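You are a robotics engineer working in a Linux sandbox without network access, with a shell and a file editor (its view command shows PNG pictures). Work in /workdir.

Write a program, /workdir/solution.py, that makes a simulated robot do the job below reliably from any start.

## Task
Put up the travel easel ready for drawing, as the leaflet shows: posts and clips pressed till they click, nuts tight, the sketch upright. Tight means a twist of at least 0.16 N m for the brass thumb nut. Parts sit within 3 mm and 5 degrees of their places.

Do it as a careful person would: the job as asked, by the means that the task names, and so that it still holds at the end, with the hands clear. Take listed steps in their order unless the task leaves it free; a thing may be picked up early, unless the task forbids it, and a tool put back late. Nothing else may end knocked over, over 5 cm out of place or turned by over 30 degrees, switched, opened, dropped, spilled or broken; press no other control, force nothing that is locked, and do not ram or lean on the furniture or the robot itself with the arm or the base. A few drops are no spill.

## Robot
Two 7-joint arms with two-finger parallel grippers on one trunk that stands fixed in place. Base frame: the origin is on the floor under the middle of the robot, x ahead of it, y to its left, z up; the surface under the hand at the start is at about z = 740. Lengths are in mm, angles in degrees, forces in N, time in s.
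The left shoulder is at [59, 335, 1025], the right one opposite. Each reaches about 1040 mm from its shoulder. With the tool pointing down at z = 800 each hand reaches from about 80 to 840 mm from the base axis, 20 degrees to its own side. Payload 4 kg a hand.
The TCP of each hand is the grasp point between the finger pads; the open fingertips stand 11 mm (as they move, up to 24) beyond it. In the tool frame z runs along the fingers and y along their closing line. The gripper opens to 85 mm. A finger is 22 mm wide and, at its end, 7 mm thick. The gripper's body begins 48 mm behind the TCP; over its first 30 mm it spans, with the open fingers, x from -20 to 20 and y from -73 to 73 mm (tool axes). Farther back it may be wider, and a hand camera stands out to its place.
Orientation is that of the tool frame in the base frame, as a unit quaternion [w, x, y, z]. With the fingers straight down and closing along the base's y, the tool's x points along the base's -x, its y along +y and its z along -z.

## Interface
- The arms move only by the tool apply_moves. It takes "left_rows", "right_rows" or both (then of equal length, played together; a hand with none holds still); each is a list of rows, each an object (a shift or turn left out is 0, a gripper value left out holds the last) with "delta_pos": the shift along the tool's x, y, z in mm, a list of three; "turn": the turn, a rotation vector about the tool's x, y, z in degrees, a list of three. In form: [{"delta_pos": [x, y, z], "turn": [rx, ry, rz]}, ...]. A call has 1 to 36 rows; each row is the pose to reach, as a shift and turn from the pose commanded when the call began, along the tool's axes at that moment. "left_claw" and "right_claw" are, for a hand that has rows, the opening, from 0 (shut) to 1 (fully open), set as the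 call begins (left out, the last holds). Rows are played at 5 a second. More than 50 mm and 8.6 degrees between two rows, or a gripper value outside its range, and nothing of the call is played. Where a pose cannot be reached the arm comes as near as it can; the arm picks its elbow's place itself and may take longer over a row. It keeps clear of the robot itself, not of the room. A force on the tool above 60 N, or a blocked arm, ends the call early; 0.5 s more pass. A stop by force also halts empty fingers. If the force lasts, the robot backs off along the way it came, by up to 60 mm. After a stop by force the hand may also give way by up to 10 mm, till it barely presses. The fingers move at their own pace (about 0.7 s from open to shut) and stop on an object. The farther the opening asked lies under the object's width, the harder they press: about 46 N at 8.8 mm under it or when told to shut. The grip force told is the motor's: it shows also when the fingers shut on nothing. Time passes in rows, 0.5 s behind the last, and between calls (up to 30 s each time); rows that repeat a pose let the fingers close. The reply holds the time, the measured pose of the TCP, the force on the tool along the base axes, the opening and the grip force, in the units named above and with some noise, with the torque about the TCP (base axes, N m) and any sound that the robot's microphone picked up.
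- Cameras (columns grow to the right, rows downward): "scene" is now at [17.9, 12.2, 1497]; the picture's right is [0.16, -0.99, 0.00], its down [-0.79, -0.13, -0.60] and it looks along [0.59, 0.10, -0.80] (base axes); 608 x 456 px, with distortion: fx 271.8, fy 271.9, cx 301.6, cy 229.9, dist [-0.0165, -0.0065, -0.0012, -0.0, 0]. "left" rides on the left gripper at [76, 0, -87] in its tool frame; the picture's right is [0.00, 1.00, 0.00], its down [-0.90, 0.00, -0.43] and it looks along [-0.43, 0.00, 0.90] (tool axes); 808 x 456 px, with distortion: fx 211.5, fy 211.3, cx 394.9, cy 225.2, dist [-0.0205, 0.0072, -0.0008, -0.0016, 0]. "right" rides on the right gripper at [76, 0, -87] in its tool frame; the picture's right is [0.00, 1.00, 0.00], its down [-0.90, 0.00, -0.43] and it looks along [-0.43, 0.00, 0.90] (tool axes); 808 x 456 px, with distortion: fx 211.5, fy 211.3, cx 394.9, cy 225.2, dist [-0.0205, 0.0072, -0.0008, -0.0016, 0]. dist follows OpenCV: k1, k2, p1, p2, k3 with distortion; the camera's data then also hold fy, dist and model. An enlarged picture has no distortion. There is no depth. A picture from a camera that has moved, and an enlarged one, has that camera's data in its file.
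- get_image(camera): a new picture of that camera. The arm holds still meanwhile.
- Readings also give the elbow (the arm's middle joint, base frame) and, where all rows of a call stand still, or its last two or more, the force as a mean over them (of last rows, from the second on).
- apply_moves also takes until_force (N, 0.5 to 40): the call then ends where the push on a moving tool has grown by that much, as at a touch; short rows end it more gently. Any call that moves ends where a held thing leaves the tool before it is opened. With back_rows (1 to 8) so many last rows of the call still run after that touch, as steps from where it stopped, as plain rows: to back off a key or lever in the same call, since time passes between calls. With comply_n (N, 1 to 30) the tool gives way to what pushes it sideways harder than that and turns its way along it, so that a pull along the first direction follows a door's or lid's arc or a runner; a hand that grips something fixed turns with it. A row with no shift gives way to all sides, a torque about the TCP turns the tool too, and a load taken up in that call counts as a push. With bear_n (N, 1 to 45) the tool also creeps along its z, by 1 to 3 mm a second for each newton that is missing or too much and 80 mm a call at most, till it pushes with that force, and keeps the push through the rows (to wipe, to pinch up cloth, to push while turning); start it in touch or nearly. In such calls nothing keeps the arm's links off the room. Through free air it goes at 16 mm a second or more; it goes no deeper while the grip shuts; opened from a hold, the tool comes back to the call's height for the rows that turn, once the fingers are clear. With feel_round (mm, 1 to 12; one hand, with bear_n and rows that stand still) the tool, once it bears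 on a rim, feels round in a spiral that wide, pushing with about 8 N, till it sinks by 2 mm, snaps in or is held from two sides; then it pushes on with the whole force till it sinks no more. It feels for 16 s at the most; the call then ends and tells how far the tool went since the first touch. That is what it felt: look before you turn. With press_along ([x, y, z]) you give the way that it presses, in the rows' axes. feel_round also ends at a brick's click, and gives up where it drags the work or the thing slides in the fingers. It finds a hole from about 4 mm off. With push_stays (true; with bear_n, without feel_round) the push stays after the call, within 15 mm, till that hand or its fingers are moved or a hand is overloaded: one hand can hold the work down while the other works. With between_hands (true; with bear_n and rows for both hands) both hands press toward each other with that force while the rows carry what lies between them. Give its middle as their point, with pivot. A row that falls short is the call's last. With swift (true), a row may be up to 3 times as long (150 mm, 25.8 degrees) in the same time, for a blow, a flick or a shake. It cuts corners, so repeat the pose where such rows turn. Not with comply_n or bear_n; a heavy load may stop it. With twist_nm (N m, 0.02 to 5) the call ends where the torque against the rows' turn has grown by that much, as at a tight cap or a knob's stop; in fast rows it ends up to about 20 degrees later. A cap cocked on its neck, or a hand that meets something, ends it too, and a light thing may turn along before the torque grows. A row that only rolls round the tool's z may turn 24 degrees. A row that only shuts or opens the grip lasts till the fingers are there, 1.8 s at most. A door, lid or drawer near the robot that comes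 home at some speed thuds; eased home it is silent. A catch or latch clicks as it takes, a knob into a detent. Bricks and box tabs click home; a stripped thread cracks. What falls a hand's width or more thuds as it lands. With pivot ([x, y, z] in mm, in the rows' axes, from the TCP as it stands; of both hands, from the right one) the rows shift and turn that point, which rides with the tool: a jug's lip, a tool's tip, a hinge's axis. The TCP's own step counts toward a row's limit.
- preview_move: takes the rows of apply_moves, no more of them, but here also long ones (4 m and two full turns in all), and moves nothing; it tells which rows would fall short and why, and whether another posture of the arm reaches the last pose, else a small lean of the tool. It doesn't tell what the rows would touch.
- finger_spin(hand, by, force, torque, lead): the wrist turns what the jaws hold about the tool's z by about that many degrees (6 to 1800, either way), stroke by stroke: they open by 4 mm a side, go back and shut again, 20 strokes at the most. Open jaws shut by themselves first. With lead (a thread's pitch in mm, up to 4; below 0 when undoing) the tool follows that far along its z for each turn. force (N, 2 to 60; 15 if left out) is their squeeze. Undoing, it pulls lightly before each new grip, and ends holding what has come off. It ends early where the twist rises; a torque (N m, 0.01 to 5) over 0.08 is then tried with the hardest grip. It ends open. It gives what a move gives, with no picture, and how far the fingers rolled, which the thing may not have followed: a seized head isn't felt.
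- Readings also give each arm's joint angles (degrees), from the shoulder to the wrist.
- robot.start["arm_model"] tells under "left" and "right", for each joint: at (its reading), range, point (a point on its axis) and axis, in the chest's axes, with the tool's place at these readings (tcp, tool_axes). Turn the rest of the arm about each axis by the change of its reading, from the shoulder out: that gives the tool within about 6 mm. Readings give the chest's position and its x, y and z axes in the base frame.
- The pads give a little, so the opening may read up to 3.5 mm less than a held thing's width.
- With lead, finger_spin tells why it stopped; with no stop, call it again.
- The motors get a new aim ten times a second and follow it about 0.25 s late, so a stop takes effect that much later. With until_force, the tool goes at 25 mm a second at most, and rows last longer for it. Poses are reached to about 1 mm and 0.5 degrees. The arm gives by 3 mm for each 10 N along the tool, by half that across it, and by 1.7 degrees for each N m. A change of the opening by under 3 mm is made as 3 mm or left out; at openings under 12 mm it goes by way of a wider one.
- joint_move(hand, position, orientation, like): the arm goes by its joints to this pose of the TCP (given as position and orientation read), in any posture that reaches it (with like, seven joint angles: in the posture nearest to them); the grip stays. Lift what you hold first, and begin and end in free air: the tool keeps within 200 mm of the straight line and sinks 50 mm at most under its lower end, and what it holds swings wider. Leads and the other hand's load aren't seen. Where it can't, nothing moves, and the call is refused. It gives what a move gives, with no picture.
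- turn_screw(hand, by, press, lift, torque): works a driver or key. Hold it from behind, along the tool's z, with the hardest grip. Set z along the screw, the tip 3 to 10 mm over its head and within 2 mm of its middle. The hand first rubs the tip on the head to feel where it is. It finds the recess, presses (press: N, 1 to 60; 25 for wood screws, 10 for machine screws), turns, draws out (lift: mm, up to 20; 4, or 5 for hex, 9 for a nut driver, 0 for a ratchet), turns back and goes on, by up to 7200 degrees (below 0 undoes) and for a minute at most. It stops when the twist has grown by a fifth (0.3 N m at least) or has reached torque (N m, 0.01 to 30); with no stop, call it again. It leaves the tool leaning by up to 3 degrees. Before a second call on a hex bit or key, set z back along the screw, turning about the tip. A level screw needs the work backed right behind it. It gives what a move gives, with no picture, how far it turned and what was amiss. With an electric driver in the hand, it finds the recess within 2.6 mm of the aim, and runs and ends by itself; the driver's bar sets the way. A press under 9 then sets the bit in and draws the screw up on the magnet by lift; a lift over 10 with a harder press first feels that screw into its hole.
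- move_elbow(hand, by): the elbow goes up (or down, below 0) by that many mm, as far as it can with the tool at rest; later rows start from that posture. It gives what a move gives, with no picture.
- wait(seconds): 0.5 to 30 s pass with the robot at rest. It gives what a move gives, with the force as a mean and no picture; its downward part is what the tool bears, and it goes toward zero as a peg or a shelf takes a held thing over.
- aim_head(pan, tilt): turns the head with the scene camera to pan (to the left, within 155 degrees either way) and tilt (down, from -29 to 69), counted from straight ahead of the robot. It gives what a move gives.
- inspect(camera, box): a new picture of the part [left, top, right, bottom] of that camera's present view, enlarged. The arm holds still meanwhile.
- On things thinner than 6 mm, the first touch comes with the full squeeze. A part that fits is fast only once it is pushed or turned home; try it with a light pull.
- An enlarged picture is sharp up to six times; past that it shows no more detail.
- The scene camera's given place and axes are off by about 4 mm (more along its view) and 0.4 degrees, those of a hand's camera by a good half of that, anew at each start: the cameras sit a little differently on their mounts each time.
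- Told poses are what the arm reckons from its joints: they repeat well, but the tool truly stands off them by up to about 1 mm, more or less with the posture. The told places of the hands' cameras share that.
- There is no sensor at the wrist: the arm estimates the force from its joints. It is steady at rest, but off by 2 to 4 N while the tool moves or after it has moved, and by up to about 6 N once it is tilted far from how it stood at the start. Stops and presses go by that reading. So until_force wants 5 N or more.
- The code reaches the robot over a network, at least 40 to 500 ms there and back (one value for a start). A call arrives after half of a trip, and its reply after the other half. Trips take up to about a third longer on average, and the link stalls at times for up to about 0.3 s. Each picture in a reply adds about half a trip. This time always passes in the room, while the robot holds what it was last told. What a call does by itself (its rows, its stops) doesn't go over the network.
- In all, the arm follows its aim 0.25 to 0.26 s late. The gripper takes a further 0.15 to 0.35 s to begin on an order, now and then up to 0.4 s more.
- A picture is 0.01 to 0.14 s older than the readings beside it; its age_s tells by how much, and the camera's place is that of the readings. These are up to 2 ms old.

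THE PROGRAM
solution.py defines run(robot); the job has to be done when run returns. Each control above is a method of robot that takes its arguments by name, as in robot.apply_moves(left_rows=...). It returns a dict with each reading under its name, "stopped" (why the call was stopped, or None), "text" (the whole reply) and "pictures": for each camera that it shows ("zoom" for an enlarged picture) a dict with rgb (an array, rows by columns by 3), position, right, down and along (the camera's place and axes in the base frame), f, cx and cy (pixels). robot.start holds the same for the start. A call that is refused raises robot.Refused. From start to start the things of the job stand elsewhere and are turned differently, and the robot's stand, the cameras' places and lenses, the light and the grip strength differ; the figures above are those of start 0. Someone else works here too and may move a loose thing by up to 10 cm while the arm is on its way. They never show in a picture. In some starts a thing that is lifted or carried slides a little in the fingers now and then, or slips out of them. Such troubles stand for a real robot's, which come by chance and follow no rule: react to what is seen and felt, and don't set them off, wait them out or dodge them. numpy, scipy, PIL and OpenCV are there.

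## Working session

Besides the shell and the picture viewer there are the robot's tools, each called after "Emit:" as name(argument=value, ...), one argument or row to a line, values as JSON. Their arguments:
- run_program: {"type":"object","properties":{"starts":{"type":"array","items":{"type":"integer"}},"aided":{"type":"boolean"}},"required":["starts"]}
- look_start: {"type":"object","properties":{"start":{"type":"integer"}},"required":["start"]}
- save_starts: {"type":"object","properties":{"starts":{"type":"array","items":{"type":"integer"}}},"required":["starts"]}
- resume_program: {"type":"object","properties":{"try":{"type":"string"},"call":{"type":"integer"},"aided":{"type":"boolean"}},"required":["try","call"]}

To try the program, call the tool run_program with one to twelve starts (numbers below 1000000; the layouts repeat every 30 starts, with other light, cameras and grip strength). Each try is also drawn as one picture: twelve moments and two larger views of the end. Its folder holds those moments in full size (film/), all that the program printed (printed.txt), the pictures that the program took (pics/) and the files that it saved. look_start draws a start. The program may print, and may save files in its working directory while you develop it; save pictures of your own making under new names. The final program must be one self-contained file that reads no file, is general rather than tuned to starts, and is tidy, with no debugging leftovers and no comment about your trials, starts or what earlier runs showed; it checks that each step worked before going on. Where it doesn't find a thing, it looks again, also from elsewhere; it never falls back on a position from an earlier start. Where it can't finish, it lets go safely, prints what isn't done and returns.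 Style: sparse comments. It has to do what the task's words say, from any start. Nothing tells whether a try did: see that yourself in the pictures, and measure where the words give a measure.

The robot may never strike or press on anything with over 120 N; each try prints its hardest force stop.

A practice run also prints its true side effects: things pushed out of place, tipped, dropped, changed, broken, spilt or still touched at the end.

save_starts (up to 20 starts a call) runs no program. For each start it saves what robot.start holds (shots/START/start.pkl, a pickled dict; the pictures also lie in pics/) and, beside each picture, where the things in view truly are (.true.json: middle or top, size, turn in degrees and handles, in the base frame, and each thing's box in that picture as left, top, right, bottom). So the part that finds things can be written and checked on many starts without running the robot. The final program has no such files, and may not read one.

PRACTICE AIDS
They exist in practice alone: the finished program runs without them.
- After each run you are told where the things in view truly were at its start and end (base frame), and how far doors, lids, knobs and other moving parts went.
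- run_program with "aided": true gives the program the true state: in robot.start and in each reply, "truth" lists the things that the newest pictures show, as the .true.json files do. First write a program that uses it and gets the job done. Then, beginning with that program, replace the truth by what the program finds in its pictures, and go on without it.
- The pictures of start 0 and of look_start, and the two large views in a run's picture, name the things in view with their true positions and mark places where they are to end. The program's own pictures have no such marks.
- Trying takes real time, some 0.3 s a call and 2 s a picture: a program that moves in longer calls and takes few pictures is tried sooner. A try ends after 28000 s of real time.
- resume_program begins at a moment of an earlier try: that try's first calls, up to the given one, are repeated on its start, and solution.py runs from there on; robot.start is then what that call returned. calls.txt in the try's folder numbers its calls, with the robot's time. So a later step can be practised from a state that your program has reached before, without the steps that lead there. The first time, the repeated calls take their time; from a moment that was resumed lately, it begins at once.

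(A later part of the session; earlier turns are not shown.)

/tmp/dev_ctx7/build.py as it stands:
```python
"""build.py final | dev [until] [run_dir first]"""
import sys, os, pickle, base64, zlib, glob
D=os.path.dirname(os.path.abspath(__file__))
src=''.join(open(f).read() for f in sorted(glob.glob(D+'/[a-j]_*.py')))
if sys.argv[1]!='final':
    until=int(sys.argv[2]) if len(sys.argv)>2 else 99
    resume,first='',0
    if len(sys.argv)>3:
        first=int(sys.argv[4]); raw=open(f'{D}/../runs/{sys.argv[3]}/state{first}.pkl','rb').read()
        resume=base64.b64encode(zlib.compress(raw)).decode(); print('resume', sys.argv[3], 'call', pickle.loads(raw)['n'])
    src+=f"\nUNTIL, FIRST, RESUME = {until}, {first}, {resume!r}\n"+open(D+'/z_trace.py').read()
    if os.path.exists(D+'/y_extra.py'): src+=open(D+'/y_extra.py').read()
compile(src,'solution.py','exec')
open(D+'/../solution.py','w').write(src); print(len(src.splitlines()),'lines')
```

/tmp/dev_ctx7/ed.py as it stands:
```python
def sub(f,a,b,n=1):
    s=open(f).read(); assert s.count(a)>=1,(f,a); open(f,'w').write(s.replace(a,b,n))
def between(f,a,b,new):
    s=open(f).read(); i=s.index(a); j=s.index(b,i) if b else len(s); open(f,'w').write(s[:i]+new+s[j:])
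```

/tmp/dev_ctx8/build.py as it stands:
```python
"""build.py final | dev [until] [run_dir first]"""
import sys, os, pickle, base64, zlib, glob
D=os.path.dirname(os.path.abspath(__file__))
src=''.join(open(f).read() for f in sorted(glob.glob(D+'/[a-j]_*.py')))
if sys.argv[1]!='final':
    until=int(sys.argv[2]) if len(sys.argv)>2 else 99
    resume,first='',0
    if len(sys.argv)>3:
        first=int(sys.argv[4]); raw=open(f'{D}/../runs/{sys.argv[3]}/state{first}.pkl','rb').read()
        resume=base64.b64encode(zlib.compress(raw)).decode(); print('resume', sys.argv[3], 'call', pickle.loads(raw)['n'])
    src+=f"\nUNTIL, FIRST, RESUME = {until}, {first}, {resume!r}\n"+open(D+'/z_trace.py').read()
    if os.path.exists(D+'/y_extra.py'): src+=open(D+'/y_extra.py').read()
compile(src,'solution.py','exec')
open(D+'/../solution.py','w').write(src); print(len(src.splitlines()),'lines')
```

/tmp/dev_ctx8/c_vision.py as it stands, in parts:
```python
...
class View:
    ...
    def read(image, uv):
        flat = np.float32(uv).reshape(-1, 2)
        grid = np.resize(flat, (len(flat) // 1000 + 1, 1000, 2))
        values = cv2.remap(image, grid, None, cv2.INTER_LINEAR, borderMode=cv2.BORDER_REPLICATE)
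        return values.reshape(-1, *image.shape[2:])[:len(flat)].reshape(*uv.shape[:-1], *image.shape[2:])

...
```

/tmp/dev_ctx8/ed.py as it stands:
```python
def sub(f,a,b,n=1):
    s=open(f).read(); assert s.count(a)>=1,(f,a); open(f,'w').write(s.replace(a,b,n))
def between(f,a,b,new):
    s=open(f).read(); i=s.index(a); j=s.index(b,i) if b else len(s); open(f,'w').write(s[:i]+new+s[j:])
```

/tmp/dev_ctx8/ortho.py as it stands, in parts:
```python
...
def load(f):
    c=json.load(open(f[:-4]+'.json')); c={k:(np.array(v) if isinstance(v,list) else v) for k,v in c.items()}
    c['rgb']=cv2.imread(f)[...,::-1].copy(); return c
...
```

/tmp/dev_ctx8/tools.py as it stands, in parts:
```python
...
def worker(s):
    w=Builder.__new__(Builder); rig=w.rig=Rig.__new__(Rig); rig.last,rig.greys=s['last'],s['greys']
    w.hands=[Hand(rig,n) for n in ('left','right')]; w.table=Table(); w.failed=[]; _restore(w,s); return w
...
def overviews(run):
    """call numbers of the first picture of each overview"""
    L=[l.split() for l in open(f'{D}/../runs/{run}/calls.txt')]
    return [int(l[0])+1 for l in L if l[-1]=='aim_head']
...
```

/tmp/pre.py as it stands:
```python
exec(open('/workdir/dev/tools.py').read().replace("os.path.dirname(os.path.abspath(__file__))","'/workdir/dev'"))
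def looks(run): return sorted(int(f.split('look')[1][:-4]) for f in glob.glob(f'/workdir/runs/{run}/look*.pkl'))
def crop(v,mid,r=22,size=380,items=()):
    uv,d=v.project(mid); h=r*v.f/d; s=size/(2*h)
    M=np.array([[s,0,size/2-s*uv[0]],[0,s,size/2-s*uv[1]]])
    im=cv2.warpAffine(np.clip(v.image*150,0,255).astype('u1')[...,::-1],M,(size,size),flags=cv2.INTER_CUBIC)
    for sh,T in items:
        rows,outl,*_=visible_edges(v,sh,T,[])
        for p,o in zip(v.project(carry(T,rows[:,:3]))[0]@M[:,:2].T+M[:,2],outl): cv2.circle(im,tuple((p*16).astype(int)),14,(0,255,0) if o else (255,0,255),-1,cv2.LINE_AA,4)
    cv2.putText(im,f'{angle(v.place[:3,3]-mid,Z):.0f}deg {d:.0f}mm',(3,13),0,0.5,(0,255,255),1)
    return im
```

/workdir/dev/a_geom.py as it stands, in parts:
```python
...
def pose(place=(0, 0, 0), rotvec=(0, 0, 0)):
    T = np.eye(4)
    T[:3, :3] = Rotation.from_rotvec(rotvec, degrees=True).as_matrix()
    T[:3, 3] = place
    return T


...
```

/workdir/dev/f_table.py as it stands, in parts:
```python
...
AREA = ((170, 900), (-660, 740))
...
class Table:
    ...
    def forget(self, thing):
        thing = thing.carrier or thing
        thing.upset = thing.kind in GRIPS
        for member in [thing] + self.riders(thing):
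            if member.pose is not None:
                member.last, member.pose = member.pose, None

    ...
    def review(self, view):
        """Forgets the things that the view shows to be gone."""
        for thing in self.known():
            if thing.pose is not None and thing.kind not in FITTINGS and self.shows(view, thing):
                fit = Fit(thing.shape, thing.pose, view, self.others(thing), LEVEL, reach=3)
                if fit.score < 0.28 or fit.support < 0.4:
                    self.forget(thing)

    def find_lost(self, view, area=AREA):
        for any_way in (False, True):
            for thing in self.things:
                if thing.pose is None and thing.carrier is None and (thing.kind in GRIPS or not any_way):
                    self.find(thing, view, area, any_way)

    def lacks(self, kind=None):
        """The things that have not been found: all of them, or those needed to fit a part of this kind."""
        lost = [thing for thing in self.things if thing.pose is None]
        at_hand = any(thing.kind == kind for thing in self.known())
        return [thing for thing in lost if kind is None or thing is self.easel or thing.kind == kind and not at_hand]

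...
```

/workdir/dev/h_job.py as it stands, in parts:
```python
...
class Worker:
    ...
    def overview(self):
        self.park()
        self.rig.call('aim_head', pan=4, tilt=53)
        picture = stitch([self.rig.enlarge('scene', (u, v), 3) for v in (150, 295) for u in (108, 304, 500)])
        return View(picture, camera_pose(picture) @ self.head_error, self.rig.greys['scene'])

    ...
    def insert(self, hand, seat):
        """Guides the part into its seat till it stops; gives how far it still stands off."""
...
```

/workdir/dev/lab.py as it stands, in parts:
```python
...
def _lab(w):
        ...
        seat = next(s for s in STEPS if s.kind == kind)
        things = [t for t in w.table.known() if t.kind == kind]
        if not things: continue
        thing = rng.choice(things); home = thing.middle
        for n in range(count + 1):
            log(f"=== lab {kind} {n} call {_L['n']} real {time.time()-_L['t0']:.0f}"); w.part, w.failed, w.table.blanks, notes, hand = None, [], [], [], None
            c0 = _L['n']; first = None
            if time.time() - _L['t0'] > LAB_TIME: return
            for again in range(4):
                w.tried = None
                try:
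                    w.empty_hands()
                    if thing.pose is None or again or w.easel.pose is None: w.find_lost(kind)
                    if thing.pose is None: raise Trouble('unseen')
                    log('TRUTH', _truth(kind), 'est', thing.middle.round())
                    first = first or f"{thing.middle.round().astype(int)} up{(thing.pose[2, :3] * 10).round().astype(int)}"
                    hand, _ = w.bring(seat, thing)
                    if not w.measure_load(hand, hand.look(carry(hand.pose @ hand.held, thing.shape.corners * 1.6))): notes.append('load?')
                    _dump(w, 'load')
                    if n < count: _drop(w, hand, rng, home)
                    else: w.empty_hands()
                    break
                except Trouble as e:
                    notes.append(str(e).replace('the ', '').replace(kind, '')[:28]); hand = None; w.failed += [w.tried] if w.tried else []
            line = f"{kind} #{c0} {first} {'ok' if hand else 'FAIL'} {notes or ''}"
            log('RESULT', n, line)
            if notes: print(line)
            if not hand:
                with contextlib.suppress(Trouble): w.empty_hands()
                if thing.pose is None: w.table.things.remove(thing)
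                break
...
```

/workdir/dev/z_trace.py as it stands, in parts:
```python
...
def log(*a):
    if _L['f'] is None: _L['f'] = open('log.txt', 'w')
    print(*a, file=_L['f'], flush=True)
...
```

Emit:
run_program(
  starts=[31,32,33,34],
  aided=true,
)

```text
start 31: the program ran to its end; ended at 595 s after 267 calls; force stops 0; side effects: ez ink on the floor; picture: runs/026_start31/film.png
truly, at the start (base frame, mm): travel easel base middle [650.0, 108.0, 751.0], turned -83.0 degrees; easel cross rail middle [629.0, 322.0, 746.0], turned 0.0 degrees; sloping easel arm middle [654.0, -96.0, 762.0], turned -91.0 degrees; sloping easel arm middle [615.0, -353.0, 762.0], turned -157.0 degrees; easel ledge middle [714.0, 400.0, 752.0], turned -5.0 degrees; notched plywood board middle [597.0, 537.0, 824.0], turned -8.0 degrees; spiral drawing pad middle [588.0, 484.0, 820.0], turned -8.0 degrees; green drafting pencil middle [495.0, 162.0, 756.0], turned -104.0 degrees; blue gum eraser middle [441.0, -288.0, 753.0], turned -151.0 degrees; sealed sepia bottle middle [448.0, -159.0, 776.0], turned -24.0 degrees; short easel post middle [428.0, -8.0, 750.0], turned -45.0 degrees; short easel post middle [504.0, -298.0, 750.0], turned -118.0 degrees; tall easel post middle [608.0, -179.0, 804.0], turned -14.0 degrees; tall easel post middle [655.0, -191.0, 804.0], turned -104.0 degrees; brass thumb nut middle [497.0, -69.0, 746.0], turned -153.0 degrees; brass thumb nut middle [426.0, -84.0, 746.0], turned -165.0 degrees
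truly, at the end (base frame, mm): travel easel base middle [650.0, 108.0, 751.0], turned -83.0 degrees; easel cross rail middle [629.0, 322.0, 746.0], turned 0.0 degrees; sloping easel arm middle [654.0, -96.0, 762.0], turned -91.0 degrees; sloping easel arm middle [615.0, -353.0, 762.0], turned -157.0 degrees; easel ledge middle [714.0, 400.0, 752.0], turned -5.0 degrees; notched plywood board middle [597.0, 537.0, 824.0], turned -8.0 degrees; spiral drawing pad middle [588.0, 484.0, 820.0], turned -8.0 degrees; green drafting pencil middle [495.0, 162.0, 756.0], turned -104.0 degrees; blue gum eraser middle [441.0, -288.0, 753.0], turned -151.0 degrees; sealed sepia bottle middle [321.0, -171.0, 15.0], turned 44.0 degrees; short easel post middle [428.0, -8.0, 750.0], turned -45.0 degrees; short easel post middle [504.0, -298.0, 750.0], turned -118.0 degrees; tall easel post middle [608.0, -179.0, 804.0], turned -14.0 degrees; tall easel post middle [655.0, -191.0, 804.0], turned -104.0 degrees; brass thumb nut middle [497.0, -69.0, 746.0], turned -153.0 degrees; brass thumb nut middle [431.0, -72.0, 746.0], turned -165.0 degrees
bottle #43 None FAIL [' is not to be seen', ' is not to be seen', ' is not to be seen', ' is not to be seen']
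7, in _lab
    if thing.pose is None or again or w.easel.pose is None: w.find_lost(kind)
                                                            ~~~~~~~~~~~^^^^^^
  File "solution.py", line 2070, in g
    r = f(self, *a, **k)
  File "solution.py", line 1530, in find_lost
    self.survey()
    ~~~~~~~~~~~^^
  File "solution.py", line 2070, in g
    r = f(self, *a, **k)
  File "solution.py", line 1524, in survey
    self.table.find_lost(view)
    ~~~~~~~~~~~~~~~~~~~~^^^^^^
  File "solution.py", line 1228, in find_lost
    self.find(thing, view, area, any_way)
    ~~~~~~~~~^^^^^^^^^^^^^^^^^^^^^^^^^^^^
  File "solution.py", line 1178, in find
    fits = [fit] * (fit.good and (area is AREA or fit.support > 0.7) and fit.score > 0.28)
           ~~~~~~^~~~~~~~~~~~~~~~~~~~~~~~~~~~~~~~~~~~~~~~~~~~~~~~~~~~~~~~~~~~~~~~~~~~~~~~~
TypeError: can't multiply sequence by non-int of type 'numpy.bool'

on easel: 0, calls 267, real 655 s

start 32: the program ran to its end; ended at 124 s after 65 calls; force stops 0; side effects: none; picture: runs/026_start32/film.png
truly, at the start (base frame, mm): travel easel base middle [562.0, -50.0, 751.0], turned -90.0 degrees; easel cross rail middle [575.0, 169.0, 746.0], turned -3.0 degrees; sloping easel arm middle [800.0, -401.0, 762.0], turned -168.0 degrees; sloping easel arm middle [506.0, -272.0, 762.0], turned 88.0 degrees; easel ledge middle [584.0, 240.0, 752.0], turned 2.0 degrees; notched plywood board middle [593.0, 368.0, 824.0], turned 7.0 degrees; spiral drawing pad middle [598.0, 315.0, 820.0], turned 7.0 degrees; green drafting pencil middle [437.0, -5.0, 756.0], turned -89.0 degrees; blue gum eraser middle [388.0, -38.0, 753.0], turned 99.0 degrees; sealed sepia bottle middle [530.0, -461.0, 776.0], turned 164.0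 degrees; short easel post middle [426.0, -390.0, 750.0], turned 6.0 degrees; short easel post middle [699.0, -167.0, 750.0], turned 67.0 degrees; tall easel post middle [548.0, -370.0, 804.0], turned -1.0 degrees; tall easel post middle [596.0, -370.0, 804.0], turned -91.0 degrees; brass thumb nut middle [730.0, -248.0, 746.0], turned -50.0 degrees; brass thumb nut middle [415.0, -483.0, 746.0], turned -32.0 degrees
truly, at the end (base frame, mm): travel easel base middle [562.0, -50.0, 751.0], turned -90.0 degrees; easel cross rail middle [575.0, 169.0, 746.0], turned -3.0 degrees; sloping easel arm middle [800.0, -401.0, 762.0], turned -168.0 degrees; sloping easel arm middle [506.0, -272.0, 762.0], turned 88.0 degrees; easel ledge middle [584.0, 240.0, 752.0], turned 2.0 degrees; notched plywood board middle [593.0, 368.0, 824.0], turned 7.0 degrees; spiral drawing pad middle [598.0, 315.0, 820.0], turned 7.0 degrees; green drafting pencil middle [437.0, -5.0, 756.0], turned -89.0 degrees; blue gum eraser middle [388.0, -38.0, 753.0], turned 99.0 degrees; sealed sepia bottle middle [539.0, -446.0, 776.0], turned 164.0 degrees; short easel post middle [426.0, -390.0, 750.0], turned 6.0 degrees; short easel post middle [699.0, -167.0, 750.0], turned 67.0 degrees; tall easel post middle [548.0, -370.0, 804.0], turned -1.0 degrees; tall easel post middle [596.0, -370.0, 804.0], turned -91.0 degrees; brass thumb nut middle [730.0, -248.0, 746.0], turned -50.0 degrees; brass thumb nut middle [415.0, -483.0, 746.0], turned -32.0 degrees
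7, in _lab
    if thing.pose is None or again or w.easel.pose is None: w.find_lost(kind)
                                                            ~~~~~~~~~~~^^^^^^
  File "solution.py", line 2070, in g
    r = f(self, *a, **k)
  File "solution.py", line 1530, in find_lost
    self.survey()
    ~~~~~~~~~~~^^
  File "solution.py", line 2070, in g
    r = f(self, *a, **k)
  File "solution.py", line 1524, in survey
    self.table.find_lost(view)
    ~~~~~~~~~~~~~~~~~~~~^^^^^^
  File "solution.py", line 1228, in find_lost
    self.find(thing, view, area, any_way)
    ~~~~~~~~~^^^^^^^^^^^^^^^^^^^^^^^^^^^^
  File "solution.py", line 1178, in find
    fits = [fit] * (fit.good and (area is AREA or fit.support > 0.7) and fit.score > 0.28)
           ~~~~~~^~~~~~~~~~~~~~~~~~~~~~~~~~~~~~~~~~~~~~~~~~~~~~~~~~~~~~~~~~~~~~~~~~~~~~~~~
TypeError: can't multiply sequence by non-int of type 'numpy.bool'

on easel: 0, calls 65, real 167 s

start 33: the program ran to its end; ended at 134 s after 60 calls; force stops 0; side effects: none; picture: runs/026_start33/film.png
truly, at the start (base frame, mm): travel easel base middle [563.0, 67.0, 751.0], turned -88.0 degrees; easel cross rail middle [584.0, 269.0, 746.0], turned 1.0 degrees; sloping easel arm middle [379.0, 116.0, 762.0], turned 1.0 degrees; sloping easel arm middle [595.0, -212.0, 762.0], turned -90.0 degrees; easel ledge middle [589.0, 361.0, 752.0], turned -11.0 degrees; notched plywood board middle [681.0, 506.0, 824.0], turned -2.0 degrees; spiral drawing pad middle [678.0, 452.0, 820.0], turned -2.0 degrees; green drafting pencil middle [434.0, 34.0, 756.0], turned -93.0 degrees; blue gum eraser middle [430.0, -117.0, 753.0], turned 64.0 degrees; sealed sepia bottle middle [715.0, -10.0, 776.0], turned -14.0 degrees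; short easel post middle [707.0, -333.0, 750.0], turned -4.0 degrees; short easel post middle [651.0, -410.0, 750.0], turned -69.0 degrees; tall easel post middle [521.0, -263.0, 804.0], turned 0.0 degrees; tall easel post middle [569.0, -262.0, 804.0], turned -90.0 degrees; brass thumb nut middle [383.0, -271.0, 746.0], turned 165.0 degrees; brass thumb nut middle [621.0, -164.0, 746.0], turned 117.0 degrees
truly, at the end (base frame, mm): travel easel base middle [563.0, 67.0, 751.0], turned -88.0 degrees; easel cross rail middle [596.0, 252.0, 746.0], turned 2.0 degrees; sloping easel arm middle [379.0, 116.0, 762.0], turned 1.0 degrees; sloping easel arm middle [595.0, -212.0, 762.0], turned -90.0 degrees; easel ledge middle [589.0, 361.0, 752.0], turned -11.0 degrees; notched plywood board middle [681.0, 506.0, 824.0], turned -2.0 degrees; spiral drawing pad middle [678.0, 452.0, 820.0], turned -2.0 degrees; green drafting pencil middle [434.0, 34.0, 756.0], turned -93.0 degrees; blue gum eraser middle [430.0, -117.0, 753.0], turned 64.0 degrees; sealed sepia bottle middle [715.0, -10.0, 776.0], turned -14.0 degrees; short easel post middle [707.0, -333.0, 750.0], turned -4.0 degrees; short easel post middle [651.0, -410.0, 750.0], turned -69.0 degrees; tall easel post middle [521.0, -263.0, 804.0], turned 0.0 degrees; tall easel post middle [569.0, -262.0, 804.0], turned -90.0 degrees; brass thumb nut middle [383.0, -271.0, 746.0], turned 165.0 degrees; brass thumb nut middle [621.0, -164.0, 746.0], turned 117.0 degrees
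7, in _lab
    if thing.pose is None or again or w.easel.pose is None: w.find_lost(kind)
                                                            ~~~~~~~~~~~^^^^^^
  File "solution.py", line 2070, in g
    r = f(self, *a, **k)
  File "solution.py", line 1530, in find_lost
    self.survey()
    ~~~~~~~~~~~^^
  File "solution.py", line 2070, in g
    r = f(self, *a, **k)
  File "solution.py", line 1524, in survey
    self.table.find_lost(view)
    ~~~~~~~~~~~~~~~~~~~~^^^^^^
  File "solution.py", line 1228, in find_lost
    self.find(thing, view, area, any_way)
    ~~~~~~~~~^^^^^^^^^^^^^^^^^^^^^^^^^^^^
  File "solution.py", line 1178, in find
    fits = [fit] * (fit.good and (area is AREA or fit.support > 0.7) and fit.score > 0.28)
           ~~~~~~^~~~~~~~~~~~~~~~~~~~~~~~~~~~~~~~~~~~~~~~~~~~~~~~~~~~~~~~~~~~~~~~~~~~~~~~~
TypeError: can't multiply sequence by non-int of type 'numpy.bool'

on easel: 0, calls 60, real 174 s

start 34: the program ran to its end; ended at 111 s after 41 calls; force stops 0; side effects: none; picture: runs/026_start34/film.png
truly, at the start (base frame, mm): travel easel base middle [421.0, -29.0, 751.0], turned -93.0 degrees; easel cross rail middle [361.0, 178.0, 746.0], turned -2.0 degrees; sloping easel arm middle [402.0, -244.0, 762.0], turned -81.0 degrees; sloping easel arm middle [428.0, -302.0, 762.0], turned -90.0 degrees; easel ledge middle [412.0, 246.0, 752.0], turned -3.0 degrees; notched plywood board middle [455.0, 390.0, 824.0], turned 18.0 degrees; spiral drawing pad middle [471.0, 338.0, 820.0], turned 18.0 degrees; green drafting pencil middle [269.0, 52.0, 756.0], turned -100.0 degrees; blue gum eraser middle [254.0, -240.0, 753.0], turned 159.0 degrees; sealed sepia bottle middle [267.0, -308.0, 776.0], turned -114.0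 degrees; short easel post middle [592.0, -248.0, 750.0], turned -51.0 degrees; short easel post middle [518.0, -485.0, 750.0], turned 122.0 degrees; tall easel post middle [393.0, -364.0, 804.0], turned 3.0 degrees; tall easel post middle [441.0, -362.0, 804.0], turned -87.0 degrees; brass thumb nut middle [237.0, -121.0, 746.0], turned 118.0 degrees; brass thumb nut middle [341.0, -487.0, 746.0], turned 147.0 degrees
truly, at the end (base frame, mm): travel easel base middle [421.0, -29.0, 751.0], turned -93.0 degrees; easel cross rail middle [361.0, 178.0, 746.0], turned -2.0 degrees; sloping easel arm middle [402.0, -244.0, 762.0], turned -81.0 degrees; sloping easel arm middle [428.0, -302.0, 762.0], turned -90.0 degrees; easel ledge middle [412.0, 246.0, 752.0], turned -3.0 degrees; notched plywood board middle [455.0, 390.0, 824.0], turned 18.0 degrees; spiral drawing pad middle [471.0, 338.0, 820.0], turned 18.0 degrees; green drafting pencil middle [269.0, 52.0, 756.0], turned -100.0 degrees; blue gum eraser middle [254.0, -240.0, 753.0], turned 159.0 degrees; sealed sepia bottle middle [267.0, -308.0, 776.0], turned -114.0 degrees; short easel post middle [592.0, -248.0, 750.0], turned -51.0 degrees; short easel post middle [518.0, -485.0, 750.0], turned 122.0 degrees; tall easel post middle [393.0, -364.0, 804.0], turned 3.0 degrees; tall easel post middle [441.0, -362.0, 804.0], turned -87.0 degrees; brass thumb nut middle [237.0, -121.0, 746.0], turned 118.0 degrees; brass thumb nut middle [341.0, -487.0, 746.0], turned 147.0 degrees
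.find_lost()
    ~~~~~~~~~~~~~~^^
  File "solution.py", line 2070, in g
    r = f(self, *a, **k)
  File "solution.py", line 1530, in find_lost
    self.survey()
    ~~~~~~~~~~~^^
  File "solution.py", line 2070, in g
    r = f(self, *a, **k)
  File "solution.py", line 1525, in survey
    if self.confirm(view, self.table.known(*known)):
       ~~~~~~~~~~~~^^^^^^^^^^^^^^^^^^^^^^^^^^^^^^^^
  File "solution.py", line 1512, in confirm
    self.table.find(thing.carrier or thing, close, np.add.outer(spot[:2], (-170, 170)))
    ~~~~~~~~~~~~~~~^^^^^^^^^^^^^^^^^^^^^^^^^^^^^^^^^^^^^^^^^^^^^^^^^^^^^^^^^^^^^^^^^^^^
  File "solution.py", line 1178, in find
    fits = [fit] * (fit.good and (area is AREA or fit.support > 0.7) and fit.score > 0.28)
           ~~~~~~^~~~~~~~~~~~~~~~~~~~~~~~~~~~~~~~~~~~~~~~~~~~~~~~~~~~~~~~~~~~~~~~~~~~~~~~~
TypeError: can't multiply sequence by non-int of type 'numpy.bool'

on easel: 0, calls 41, real 153 s
```

```bash
cd /workdir/dev; python - <<'EOF'
import sys; sys.path.insert(0,'/workdir/dev')
from ed import *
sub('f_table.py',"            fits = [fit] * (fit.good and (area is AREA or fit.support > 0.7) and fit.score > 0.28)\n","            if fit.good and fit.score > 0.28 and (area is AREA or fit.support > 0.7):\n                fits = [fit]\n")
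EOF
grep -n "\] \* \|\] \*(" [a-j]_*.py | cut -c1-170; grep -h "RESULT\|DROP\|TRUTH\|=== lab" ../runs/026_start31/log.txt | cut -c1-220; cat > /tmp/q.py <<'EOF'
exec(open('/tmp/pre.py').read())
import time
for run,kind in (('026_start32','bottle'),('026_start33','rail')):
    w=worker(pickle.load(open(f'/workdir/runs/{run}/state0.pkl','rb'))); v=overview(run,overviews(run)[-1])
    th=next(t for t in w.table.things if t.kind==kind); w.table.forget(th); t=time.time()
    w.table.review(v); w.table.find_lost(v); print(run,th.pose is not None and (th.middle,th.pose[2,:3]),[t.kind for t in w.table.lacks()],time.time()-t)
EOF
python /tmp/q.py
```

```text
c_vision.py:119:    crease = ~rim & (np.minimum(first, second) > 0.12) & ((rows[:, 6:9] * rows[:, 9:12]).sum(1) < 0.5)
c_vision.py:142:    across = along[:, ::-1] * [1, -1]
c_vision.py:146:    line = uv[:, None] + k[:, None] * across[:, None]
c_vision.py:164:    trace = uv + offset[:, None] * across
c_vision.py:165:    normal = unit(np.cross(view.rays(trace), view.rays(trace + across[:, ::-1] * [1, -1])))
c_vision.py:220:                miss = (placed * planes[:, :3]).sum(1) + planes[:, 3] + change[6] * outline
c_vision.py:229:            facing = counts[:, None] * (planes[:, :3] @ T[:3, :3]) ** 4
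d_search.py:39:            shadow = eye + rays[k] * (origin[2] - eye[2]) / rays[k][:, 2:] - origin
e_robot.py:87:        return moved(T, np.r_[line[:2], 0] * (np.clip(out, max(near, elbow[0] + beyond), far) / out - 1))
e_robot.py:152:        poses = [start] * 5 + blend(start, moved(start, along), 4)
e_robot.py:174:        uv = np.clip(lens['f'] * seen[:, :2] / np.maximum(seen[:, 2:], 1) + (lens['cx'], lens['cy']), 0, size)
h_job.py:204:        for way in (yaw[:3, 0] * length for yaw in yaws(16) for length in (30, 70)):
i_steps.py:117:        upright, poses = swing(start[:3, 1] * (1 - 2 * rear), Y), []
=== lab bottle 0 call 28 real 124
TRUTH [(28, [[448.0, -159.0, 776.0, -24.0]])] est [ 448. -159.  776.]
DROP bottle [ 447. -149.  922.]
RESULT 0 bottle #28 [ 448 -159  776] up[ 0  0 10] ok 
=== lab bottle 1 call 43 real 144
RESULT 1 bottle #43 None FAIL [' is not to be seen', ' is not to be seen', ' is not to be seen', ' is not to be seen']
=== lab nut 0 call 245 real 629
TRUTH [(245, [[497.0, -69.0, 746.0, -153.0], [426.0, -84.0, 746.0, -165.0]])] est [427. -86. 747.]
DROP nut [432. -73. 916.]
RESULT 0 nut #245 [427 -86 747] up[ 0  0 10] ok 
=== lab nut 1 call 257 real 646
026_start32 (array([ 538.45, -447.24,  776.  ]), array([-0., -0.,  1.])) [] 1.8874757289886475
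026_start33 (array([595.29, 251.85, 746.  ]), array([-0., -0.,  1.])) [] 3.319302797317505
```

```bash
cd /workdir/dev; python - <<'EOF'
import sys; sys.path.insert(0,'/workdir/dev')
from ed import *
sub('lab.py',"                except Trouble as e:\n","                except Exception as e:\n                    if not isinstance(e, Trouble): log(traceback.format_exc()); notes.append('CRASH')\n")
sub('lab.py',"            for again in range(4):","            for again in range(4):\n                if notes.count(' is not to be seen') > 0: break")
EOF
(echo; echo "LAB, LAB_TIME = [('nut',4),('clip',4),('arm',2),('tall post',2),('short post',2),('eraser',2),('bottle',2),('pencil',2),('rail',1),('ledge',1)], 2700"; cat lab.py) > y_extra.py; python build.py dev
```

```text
2201 lines
```

Emit:
run_program(
  starts=[31,32,33,34],
  aided=true,
)

```text
start 31: the program ran to its end; ended at 2454 s after 1389 calls; force stops 0; side effects: ez ink on the floor; picture: runs/027_start31/film.png
truly, at the start (base frame, mm): travel easel base middle [650.0, 108.0, 751.0], turned -83.0 degrees; easel cross rail middle [629.0, 322.0, 746.0], turned 0.0 degrees; sloping easel arm middle [654.0, -96.0, 762.0], turned -91.0 degrees; sloping easel arm middle [615.0, -353.0, 762.0], turned -157.0 degrees; easel ledge middle [714.0, 400.0, 752.0], turned -5.0 degrees; notched plywood board middle [597.0, 537.0, 824.0], turned -8.0 degrees; spiral drawing pad middle [588.0, 484.0, 820.0], turned -8.0 degrees; green drafting pencil middle [495.0, 162.0, 756.0], turned -104.0 degrees; blue gum eraser middle [441.0, -288.0, 753.0], turned -151.0 degrees; sealed sepia bottle middle [448.0, -159.0, 776.0], turned -24.0 degrees; short easel post middle [428.0, -8.0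, 750.0], turned -45.0 degrees; short easel post middle [504.0, -298.0, 750.0], turned -118.0 degrees; tall easel post middle [608.0, -179.0, 804.0], turned -14.0 degrees; tall easel post middle [655.0, -191.0, 804.0], turned -104.0 degrees; brass thumb nut middle [497.0, -69.0, 746.0], turned -153.0 degrees; brass thumb nut middle [426.0, -84.0, 746.0], turned -165.0 degrees
truly, at the end (base frame, mm): travel easel base middle [643.0, 41.0, 756.0], turned 15.0 degrees; easel cross rail middle [600.0, 288.0, 746.0], turned 0.0 degrees; sloping easel arm middle [500.0, -135.0, 776.0], turned -130.0 degrees; sloping easel arm middle [615.0, -353.0, 762.0], turned -157.0 degrees; easel ledge middle [606.0, 367.0, 753.0], turned 0.0 degrees; notched plywood board middle [597.0, 537.0, 824.0], turned -8.0 degrees; spiral drawing pad middle [588.0, 484.0, 820.0], turned -8.0 degrees; green drafting pencil middle [490.0, 140.0, 760.0], turned -103.0 degrees; blue gum eraser middle [487.0, -342.0, 747.0], turned 77.0 degrees; sealed sepia bottle middle [434.0, -167.0, 15.0], turned -83.0 degrees; short easel post middle [428.0, -8.0, 750.0], turned -45.0 degrees; short easel post middle [480.0, 67.0, 784.0], turned 105.0 degrees; tall easel post middle [608.0, -179.0, 804.0], turned -14.0 degrees; tall easel post middle [703.0, 128.0, 809.0], turned 104.0 degrees; brass thumb nut middle [498.0, -74.0, 747.0], turned -157.0 degrees; brass thumb nut middle [465.0, -73.0, 746.0], turned -149.0 degrees
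bottle #69 [ 619 -186  764] up[ 8 -5 -4] FAIL [' could not be gripped where ', ' is not to be seen']
pencil #408 [494 163 761] up[ 1  0 10] FAIL [' did not come between finger', ' did not come between finger', ' did not come between finger', ' did not come between finger']
short post #524 [513 -47 750] up[10  0  0] ok [' could not be gripped where ']
short post #577 [553  80 750] up[-10   0   0] ok [' could not be gripped where ']
clip #851 [696 139 751] up[ 0 -1 10] ok [' could not be gripped where ', ' could not be gripped where ']
arm #1004 [ 628 -127  749] up[-10   0  -1] ok [' could not be gripped where ']
ledge #1224 [604 364 753] up[ 0  0 10] ok ['CRASH', 'OpenCV(4.12.0) /io/opencv/mo', ' slipped out']
on easel: 0, calls 1389, real 2390 s

start 32: the program ran to its end; ended at 2669 s after 1346 calls; force stops 0; side effects: none; picture: runs/027_start32/film.png
truly, at the start (base frame, mm): travel easel base middle [562.0, -50.0, 751.0], turned -90.0 degrees; easel cross rail middle [575.0, 169.0, 746.0], turned -3.0 degrees; sloping easel arm middle [800.0, -401.0, 762.0], turned -168.0 degrees; sloping easel arm middle [506.0, -272.0, 762.0], turned 88.0 degrees; easel ledge middle [584.0, 240.0, 752.0], turned 2.0 degrees; notched plywood board middle [593.0, 368.0, 824.0], turned 7.0 degrees; spiral drawing pad middle [598.0, 315.0, 820.0], turned 7.0 degrees; green drafting pencil middle [437.0, -5.0, 756.0], turned -89.0 degrees; blue gum eraser middle [388.0, -38.0, 753.0], turned 99.0 degrees; sealed sepia bottle middle [530.0, -461.0, 776.0], turned 164.0 degrees; short easel post middle [426.0, -390.0, 750.0], turned 6.0 degrees; short easel post middle [699.0, -167.0, 750.0], turned 67.0 degrees; tall easel post middle [548.0,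 -370.0, 804.0], turned -1.0 degrees; tall easel post middle [596.0, -370.0, 804.0], turned -91.0 degrees; brass thumb nut middle [730.0, -248.0, 746.0], turned -50.0 degrees; brass thumb nut middle [415.0, -483.0, 746.0], turned -32.0 degrees
truly, at the end (base frame, mm): travel easel base middle [565.0, -51.0, 751.0], turned -91.0 degrees; easel cross rail middle [557.0, 156.0, 746.0], turned -3.0 degrees; sloping easel arm middle [783.0, -393.0, 762.0], turned -170.0 degrees; sloping easel arm middle [506.0, -272.0, 762.0], turned 88.0 degrees; easel ledge middle [600.0, 231.0, 753.0], turned -4.0 degrees; notched plywood board middle [593.0, 368.0, 824.0], turned 7.0 degrees; spiral drawing pad middle [598.0, 315.0, 820.0], turned 7.0 degrees; green drafting pencil middle [418.0, 10.0, 744.0], turned -84.0 degrees; blue gum eraser middle [425.0, -108.0, 753.0], turned -73.0 degrees; sealed sepia bottle middle [505.0, -490.0, 755.0], turned -173.0 degrees; short easel post middle [632.0, -131.0, 774.0], turned -92.0 degrees; short easel post middle [699.0, -167.0, 750.0], turned 67.0 degrees; tall easel post middle [547.0, -370.0, 804.0], turned -1.0 degrees; tall easel post middle [599.0, -387.0, 820.0], turned -92.0 degrees; brass thumb nut middle [633.0, -217.0, 746.0], turned 143.0 degrees; brass thumb nut middle [415.0, -483.0, 746.0], turned -32.0 degrees
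ledge #43 [583 239 753] up[ 0  0 10] ok [' slipped out', 'CRASH', 'OpenCV(4.12.0) /io/opencv/mo']
tall post #137 None FAIL ['unseen', 'unseen', 'unseen', 'unseen']
nut #380 [ 737 -242  747] up[ 0  0 10] ok [' did not come between finger', ' slipped out']
short post #698 [ 428 -246  750] up[  0 -10   0] ok [' could not be gripped where ']
short post #766 [596  52 750] up[-10   0   0] ok [' did not come between finger']
pencil #878 [411  10 743] up[ 0  0 10] FAIL [' did not come between finger', ' did not come between finger', ' did not come between finger', ' did not come between finger']
on easel: 0, calls 1346, real 2666 s

start 33: the program ran to its end; ended at 2446 s after 1201 calls; force stops 0; side effects: none; picture: runs/027_start33/film.png
truly, at the start (base frame, mm): travel easel base middle [563.0, 67.0, 751.0], turned -88.0 degrees; easel cross rail middle [584.0, 269.0, 746.0], turned 1.0 degrees; sloping easel arm middle [379.0, 116.0, 762.0], turned 1.0 degrees; sloping easel arm middle [595.0, -212.0, 762.0], turned -90.0 degrees; easel ledge middle [589.0, 361.0, 752.0], turned -11.0 degrees; notched plywood board middle [681.0, 506.0, 824.0], turned -2.0 degrees; spiral drawing pad middle [678.0, 452.0, 820.0], turned -2.0 degrees; green drafting pencil middle [434.0, 34.0, 756.0], turned -93.0 degrees; blue gum eraser middle [430.0, -117.0, 753.0], turned 64.0 degrees; sealed sepia bottle middle [715.0, -10.0, 776.0], turned -14.0 degrees; short easel post middle [707.0, -333.0, 750.0], turned -4.0 degrees; short easel post middle [651.0, -410.0, 750.0], turned -69.0 degrees; tall easel post middle [521.0, -263.0, 804.0], turned 0.0 degrees; tall easel post middle [569.0, -262.0, 804.0], turned -90.0 degrees; brass thumb nut middle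 [383.0, -271.0, 746.0], turned 165.0 degrees; brass thumb nut middle [621.0, -164.0, 746.0], turned 117.0 degrees
truly, at the end (base frame, mm): travel easel base middle [563.0, 67.0, 751.0], turned -88.0 degrees; easel cross rail middle [568.0, 269.0, 746.0], turned 0.0 degrees; sloping easel arm middle [384.0, 90.0, 762.0], turned -3.0 degrees; sloping easel arm middle [595.0, -212.0, 762.0], turned -90.0 degrees; easel ledge middle [596.0, 354.0, 753.0], turned -15.0 degrees; notched plywood board middle [681.0, 506.0, 824.0], turned -2.0 degrees; spiral drawing pad middle [678.0, 452.0, 820.0], turned -2.0 degrees; green drafting pencil middle [468.0, 18.0, 744.0], turned -95.0 degrees; blue gum eraser middle [686.0, 98.0, 747.0], turned -7.0 degrees; sealed sepia bottle middle [683.0, 64.0, 755.0], turned 98.0 degrees; short easel post middle [695.0, -327.0, 750.0], turned 110.0 degrees; short easel post middle [651.0, -410.0, 750.0], turned -69.0 degrees; tall easel post middle [520.0, -263.0, 804.0], turned 0.0 degrees; tall easel post middle [381.0, -80.0, 752.0], turned -90.0 degrees; brass thumb nut middle [383.0, -271.0, 746.0], turned 165.0 degrees; brass thumb nut middle [537.0, 69.0, 746.0], turned 142.0 degrees
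nut #371 [ 624 -138  754] up[10 -2 -1] ok [' did not come between finger', ' does not keep still']
bottle #730 [693  37 754] up[10  0  0] FAIL [' could not be gripped where ', ' could not be gripped where ', ' could not be gripped where ', ' could not be gripped where ']
pencil #1110 [465  18 743] up[ 0  0 10] FAIL [' could not be gripped where ', ' could not be gripped where ', ' could not be gripped where ', ' could not be gripped where ']
on easel: 0, calls 1201, real 2163 s

start 34: the program ran to its end; ended at 1198 s after 613 calls; force stops 0; side effects: none; picture: runs/027_start34/film.png
truly, at the start (base frame, mm): travel easel base middle [421.0, -29.0, 751.0], turned -93.0 degrees; easel cross rail middle [361.0, 178.0, 746.0], turned -2.0 degrees; sloping easel arm middle [402.0, -244.0, 762.0], turned -81.0 degrees; sloping easel arm middle [428.0, -302.0, 762.0], turned -90.0 degrees; easel ledge middle [412.0, 246.0, 752.0], turned -3.0 degrees; notched plywood board middle [455.0, 390.0, 824.0], turned 18.0 degrees; spiral drawing pad middle [471.0, 338.0, 820.0], turned 18.0 degrees; green drafting pencil middle [269.0, 52.0, 756.0], turned -100.0 degrees; blue gum eraser middle [254.0, -240.0, 753.0], turned 159.0 degrees; sealed sepia bottle middle [267.0, -308.0, 776.0], turned -114.0 degrees; short easel post middle [592.0, -248.0, 750.0], turned -51.0 degrees; short easel post middle [518.0, -485.0, 750.0], turned 122.0 degrees; tall easel post middle [393.0, -364.0, 804.0], turned 3.0 degrees; tall easel post middle [441.0, -362.0, 804.0], turned -87.0 degrees; brass thumb nut middle [237.0, -121.0, 746.0], turned 118.0 degrees; brass thumb nut middle [341.0, -487.0, 746.0], turned 147.0 degrees
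truly, at the end (base frame, mm): travel easel base middle [421.0, -29.0, 751.0], turned -93.0 degrees; easel cross rail middle [361.0, 178.0, 746.0], turned -2.0 degrees; sloping easel arm middle [382.0, -246.0, 762.0], turned -84.0 degrees; sloping easel arm middle [428.0, -301.0, 762.0], turned -92.0 degrees; easel ledge middle [412.0, 246.0, 752.0], turned -3.0 degrees; notched plywood board middle [455.0, 390.0, 824.0], turned 18.0 degrees; spiral drawing pad middle [471.0, 338.0, 820.0], turned 18.0 degrees; green drafting pencil middle [267.0, 45.0, 756.0], turned -100.0 degrees; blue gum eraser middle [308.0, 3.0, 747.0], turned 160.0 degrees; sealed sepia bottle middle [326.0, -441.0, 754.0], turned 162.0 degrees; short easel post middle [592.0, -248.0, 750.0], turned -51.0 degrees; short easel post middle [518.0, -485.0, 750.0], turned 122.0 degrees; tall easel post middle [577.0, -63.0, 750.0], turned 150.0 degrees; tall easel post middle [441.0, -363.0, 804.0], turned -87.0 degrees; brass thumb nut middle [237.0, -121.0, 746.0], turned 118.0 degrees; brass thumb nut middle [341.0, -487.0, 746.0], turned 147.0 degrees
bottle #220 [ 390 -433  754] up[10  0  0] ok [' could not be gripped where ', ' could not be gripped where ']
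eraser #342 None FAIL ['left hand stopped short: sto', 'left hand stopped short: sto', 'left hand stopped short: sto', 'left hand stopped short: sto']
nut #350 [800 410 750] up[8 0 7] FAIL ['left hand stopped short: sto', 'left hand stopped short: sto', 'left hand stopped short: sto', 'left hand stopped short: sto']
ledge #358 [412 246 753] up[ 0  0 10] FAIL ['left hand stopped short: sto', 'left hand stopped short: sto', 'left hand stopped short: sto', 'left hand stopped short: sto']
short post #366 [ 592 -248  750] up[10  0  0] FAIL ['left hand stopped short: sto', 'left hand stopped short: sto', 'left hand stopped short: sto', 'left hand stopped short: sto']
rail #374 [360 178 746] up[ 0  0 10] FAIL ['left hand stopped short: sto', 'left hand stopped short: sto', 'left hand stopped short: sto', 'left hand stopped short: sto']
clip #382 [ 413 -435  753] up[ 0 10  0] FAIL ['left hand stopped short: sto', 'left hand stopped short: sto', 'left hand stopped short: sto', 'left hand has no way there']
pencil #418 [265  43 759] up[-1  0 10] FAIL [' did not come between finger', ' did not come between finger', ' did not come between finger', ' did not come between finger']
on easel: 0, calls 613, real 1160 s
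```

```bash
cd /workdir/dev; for s in 31 32 33 34; do echo "-- $s"; grep -h "^RESULT" ../runs/027_start$s/log.txt | cut -c8-90; done; grep -h -B3 -A14 "Traceback" ../runs/027_start31/log.txt | tail -12 | cut -c1-200;  grep -h -B6 "OpenCV" ../runs/027_start31/log.txt | head -20 | cut -c1-250
```

```text
-- 31
0 bottle #27 [ 448 -159  776] up[ 0  0 10] ok 
1 bottle #42 [ 435 -151  776] up[ 0  0 10] ok 
2 bottle #69 [ 619 -186  764] up[ 8 -5 -4] FAIL [' could not be gripped where ', ' 
0 nut #151 [427 -85 747] up[ 0  0 10] ok 
1 nut #164 [476 -51 747] up[  0   0 -10] ok 
2 nut #231 [410 -70 747] up[ 0  0 10] ok 
3 nut #264 [465 -34 747] up[  0   0 -10] ok 
4 nut #334 [466 -73 747] up[ 0  0 10] ok 
0 pencil #368 [495 162 756] up[ 0  0 10] ok 
1 pencil #383 [514 140 743] up[ 0  0 10] ok 
2 pencil #408 [494 163 761] up[ 1  0 10] FAIL [' did not come between finger', ' di
0 short post #495 [ 504 -297  750] up[10  0  0] ok 
1 short post #524 [513 -47 750] up[10  0  0] ok [' could not be gripped where ']
2 short post #577 [553  80 750] up[-10   0   0] ok [' could not be gripped where ']
0 clip #648 [ 740 -285  753] up[ 0 10  0] ok 
1 clip #682 [ 537 -201  753] up[  0 -10   0] ok 
2 clip #728 [665 160 760] up[10  0  0] ok 
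3 clip #806 [529 -21 753] up[  0 -10   0] ok 
4 clip #851 [696 139 751] up[ 0 -1 10] ok [' could not be gripped where ', ' could 
0 rail #946 [630 323 746] up[ 0  0 10] ok 
1 rail #958 [599 290 746] up[ 0  0 10] ok 
0 arm #990 [654 -95 762] up[ 0  0 10] ok 
1 arm #1004 [ 628 -127  749] up[-10   0  -1] ok [' could not be gripped where ']
2 arm #1089 [ 505 -138  779] up[-1  1 10] ok 
0 eraser #1122 [ 442 -288  753] up[ 0  0 10] ok 
1 eraser #1137 [ 519 -234  747] up[10  0  0] ok 
2 eraser #1164 [ 489 -341  747] up[10  0  0] ok 
0 ledge #1196 [714 400 753] up[ 0  0 10] ok 
1 ledge #1224 [604 364 753] up[ 0  0 10] ok ['CRASH', 'OpenCV(4.12.0) /io/opencv/mo
0 tall post #1288 [ 655 -190  804] up[ 0  0 10] ok 
1 tall post #1302 [ 663 -185  810] up[ 0  0 10] ok 
2 tall post #1327 [ 645 -117  752] up[10  0  0] ok 
-- 32
0 ledge #43 [583 239 753] up[ 0  0 10] ok [' slipped out', 'CRASH', 'OpenCV(4.12.0)
1 ledge #94 [599 231 753] up[ 0  0 10] ok 
0 tall post #122 [ 596 -371  804] up[ 0  0 10] ok 
1 tall post #137 None FAIL ['unseen', 'unseen', 'unseen', 'unseen']
0 nut #366 [ 730 -247  747] up[ 0  0 10] ok 
1 nut #380 [ 737 -242  747] up[ 0  0 10] ok [' did not come between finger', ' slip
2 nut #501 [ 707 -295  747] up[ 0  0 10] ok 
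3 nut #526 [ 743 -298  747] up[ 0  0 10] ok 
4 nut #551 [ 702 -231  753] up[10 -1  1] ok 
0 arm #598 [ 800 -403  762] up[ 0  0 10] ok 
1 arm #610 [ 794 -399  762] up[ 0  0 10] ok 
2 arm #635 [ 783 -393  762] up[ 0  0 10] ok 
0 short post #663 [ 425 -390  750] up[10  0  0] ok 
1 short post #698 [ 428 -246  750] up[  0 -10   0] ok [' could not be gripped where
2 short post #766 [596  52 750] up[-10   0   0] ok [' did not come between finger']
0 pencil #833 [436  -5 756] up[ 0  0 10] ok 
1 pencil #847 [426  11 757] up[ 1 -1 10] ok 
2 pencil #878 [411  10 743] up[ 0  0 10] FAIL [' did not come between finger', ' di
0 clip #998 [ 665 -270  753] up[ 0 10  0] ok 
1 clip #1047 [593 -55 751] up[ 0 -1 10] ok 
2 clip #1075 [554  26 751] up[ 0 -1 10] ok 
3 clip #1101 [533 -70 751] up[  0  -1 -10] ok 
4 clip #1130 [ 557 -167  774] up[ 0 -1 10] ok 
0 eraser #1158 [388 -38 753] up[ 0  0 10] ok 
1 eraser #1170 [408 -52 753] up[ 0  0 10] ok 
2 eraser #1202 [ 423 -109  753] up[ 0  0 10] ok 
0 rail #1235 [574 167 746] up[ 0  0 10] ok 
1 rail #1249 [556 156 746] up[ 0  0 10] ok 
0 bottle #1277 [ 529 -462  776] up[ 0  0 10] ok 
1 bottle #1293 [ 501 -464  776] up[ 0  0 10] ok 
2 bottle #1318 [ 518 -491  754] up[10  0  0] ok 
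-- 33
0 tall post #38 [ 570 -262  804] up[ 0  0 10] ok 
1 tall post #66 [ 621 -121  750] up[  0 -10   0] ok 
2 tall post #106 [ 461 -128  752] up[-10   0   0] ok 
0 rail #155 [585 268 746] up[ 0  0 10] ok 
1 rail #167 [569 270 746] up[ 0  0 10] ok 
0 eraser #195 [ 431 -117  753] up[ 0  0 10] ok 
1 eraser #207 [ 440 -125  747] up[10  0  0] ok 
2 eraser #258 [686  74 747] up[10  0  0] ok 
0 ledge #291 [590 361 753] up[ 0  0 10] ok 
1 ledge #303 [596 354 753] up[ 0  0 10] ok 
0 nut #332 [ 622 -165  747] up[ 0  0 10] ok 
1 nut #346 [ 624 -138  747] up[ 0  0 10] ok 
2 nut #371 [ 624 -138  754] up[10 -2 -1] ok [' did not come between finger', ' does
3 nut #555 [504 118 756] up[ 4 -9  0] ok 
4 nut #613 [536  68 747] up[ 0  0 10] ok 
0 short post #645 [ 707 -333  750] up[10  0  0] ok 
1 short post #658 [ 700 -317  750] up[  0 -10   0] ok 
2 short post #685 [ 694 -326  750] up[  0 -10   0] ok 
0 bottle #714 [716 -12 776] up[ 0  0 10] ok 
1 bottle #730 [693  37 754] up[10  0  0] FAIL [' could not be gripped where ', ' co
0 arm #834 [380 115 762] up[ 0  0 10] ok 
1 arm #852 [393 115 762] up[ 0  0 10] ok 
2 arm #879 [384  90 762] up[ 0  0 10] ok 
0 clip #910 [ 505 -142  753] up[ 0 10  0] ok 
1 clip #927 [ 521 -144  753] up[ 0 10  0] ok 
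2 clip #955 [416 -96 751] up[  0  -1 -10] ok 
3 clip #1002 [617 -89 760] up[10  0  0] ok 
4 clip #1051 [654 -59 753] up[  0 -10   0] ok 
0 pencil #1097 [434  37 756] up[ 0  0 10] ok 
1 pencil #1110 [465  18 743] up[ 0  0 10] FAIL [' could not be gripped where ', ' c
-- 34
0 tall post #81 [ 392 -364  804] up[ 0  0 10] ok 
1 tall post #94 [ 403 -374  798] up[ 0  0 10] ok 
2 tall post #126 [ 377 -302  768] up[  0 -10   0] ok 
0 bottle #177 [ 267 -308  776] up[ 0  0 10] ok 
1 bottle #192 [ 342 -327  776] up[ 0  0 10] ok 
2 bottle #220 [ 390 -433  754] up[10  0  0] ok [' could not be gripped where ', ' c
0 eraser #295 [ 254 -240  753] up[ 0  0 10] ok 
1 eraser #310 [ 265 -206  747] up[10  0  0] ok 
2 eraser #342 None FAIL ['left hand stopped short: sto', 'left hand stopped short: 
0 nut #350 [800 410 750] up[8 0 7] FAIL ['left hand stopped short: sto', 'left hand
0 ledge #358 [412 246 753] up[ 0  0 10] FAIL ['left hand stopped short: sto', 'left
0 short post #366 [ 592 -248  750] up[10  0  0] FAIL ['left hand stopped short: sto
0 rail #374 [360 178 746] up[ 0  0 10] FAIL ['left hand stopped short: sto', 'left 
0 clip #382 [ 413 -435  753] up[ 0 10  0] FAIL ['left hand stopped short: sto', 'le
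0 pencil #405 [269  52 756] up[ 0  0 10] ok 
1 pencil #418 [265  43 759] up[-1  0 10] FAIL [' did not come between finger', ' di
0 arm #540 [ 402 -246  762] up[ 0  0 10] ok 
1 arm #552 [ 365 -226  762] up[ 0  0 10] ok 
2 arm #581 [ 382 -247  762] up[ 0  0 10] ok 
              ~~~~~~~^^^^^^^^^^^^^
  File "solution.py", line 1591, in bring
    if not self.take(hand, chosen, plan.stops[start][0], plan.grips.poses[grip], plan.grips.widths[grip]):
           ~~~~~~~~~^^^^^^^^^^^^^^^^^^^^^^^^^^^^^^^^^^^^^^^^^^^^^^^^^^^^^^^^^^^^^^^^^^^^^^^^^^^^^^^^^^^^^
  File "solution.py", line 2071, in g
    r = f(self, *a, **k)
  File "solution.py", line 1630, in take
    if not self.table.measure(thing, hand.look(thing.corners(16))):
           ~~~~~~~~~~~~~~~~~~^^^^^^^^^^^^^^^^^^^^^^^^^^^^^^^^^^^^^
  File "solution.py", line 1206, in measure
    fits += [(rival, NEARLY_LEVEL) for rival in self.search(thing, shape, view, area, rests)]
                                                ~~~~~~~~~~~^^^^^^^^^^^^^^^^^^^^^^^^^^^^^^^^^
  File "solution.py", line 798, in <genexpr>
    peaks = sorted((peak for x, y in spots for peak in self.scan(x, y, cell, pixel, yaws)), reverse=True)
                                                       ~~~~~~~~~^^^^^^^^^^^^^^^^^^^^^^^^^
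  File "solution.py", line 779, in scan
    maps = [cv2.remap(self.tints[name], uv, None, cv2.INTER_LINEAR) for name in self.names + [self.foreign]]
            ~~~~~~~~~^^^^^^^^^^^^^^^^^^^^^^^^^^^^^^^^^^^^^^^^^^^^^^
cv2.error: OpenCV(4.12.0) /io/opencv/modules/imgproc/src/imgwarp.cpp:1703: error: (-215:Assertion failed) !_map1.empty() in function 'remap'
--
   #1285 apply_moves {'left_rows': 2} t2259 p[528.7,367.5,794.6] F[0.5,0.4,-1.5] w42.0 g40.4 j[-5,35,1,117,-9,14,15]
   #1286 apply_moves {'left_rows': 12, 'until_force': 6} t2262 p[530.9,368.4,766.0] F[-0.3,-0.2,3.0] w42.0 g40.9 j[-6,39,-1,117,-10,9,16]
     feel left 2.0
> let_go left 
   #1287 apply_moves {'left_rows': 1, 'left_claw': 0.61} t2263 p[530.7,368.5,766.0] F[-0.2,0.0,-0.2] w52.5 g0.1 j[-6,39,0,117,-10,9,16]
   #1288 apply_moves {'left_rows': 6} t2265 p[512.5,368.9,832.1] F[-0.3,-1.7,-1.5] w52.5 g0.1 j[-5,29,2,118,-8,19,14]
RESULT 1 ledge #1224 [604 364 753] up[ 0  0 10] ok ['CRASH', 'OpenCV(4.12.0) /io/opencv/mo', ' slipped out']
```

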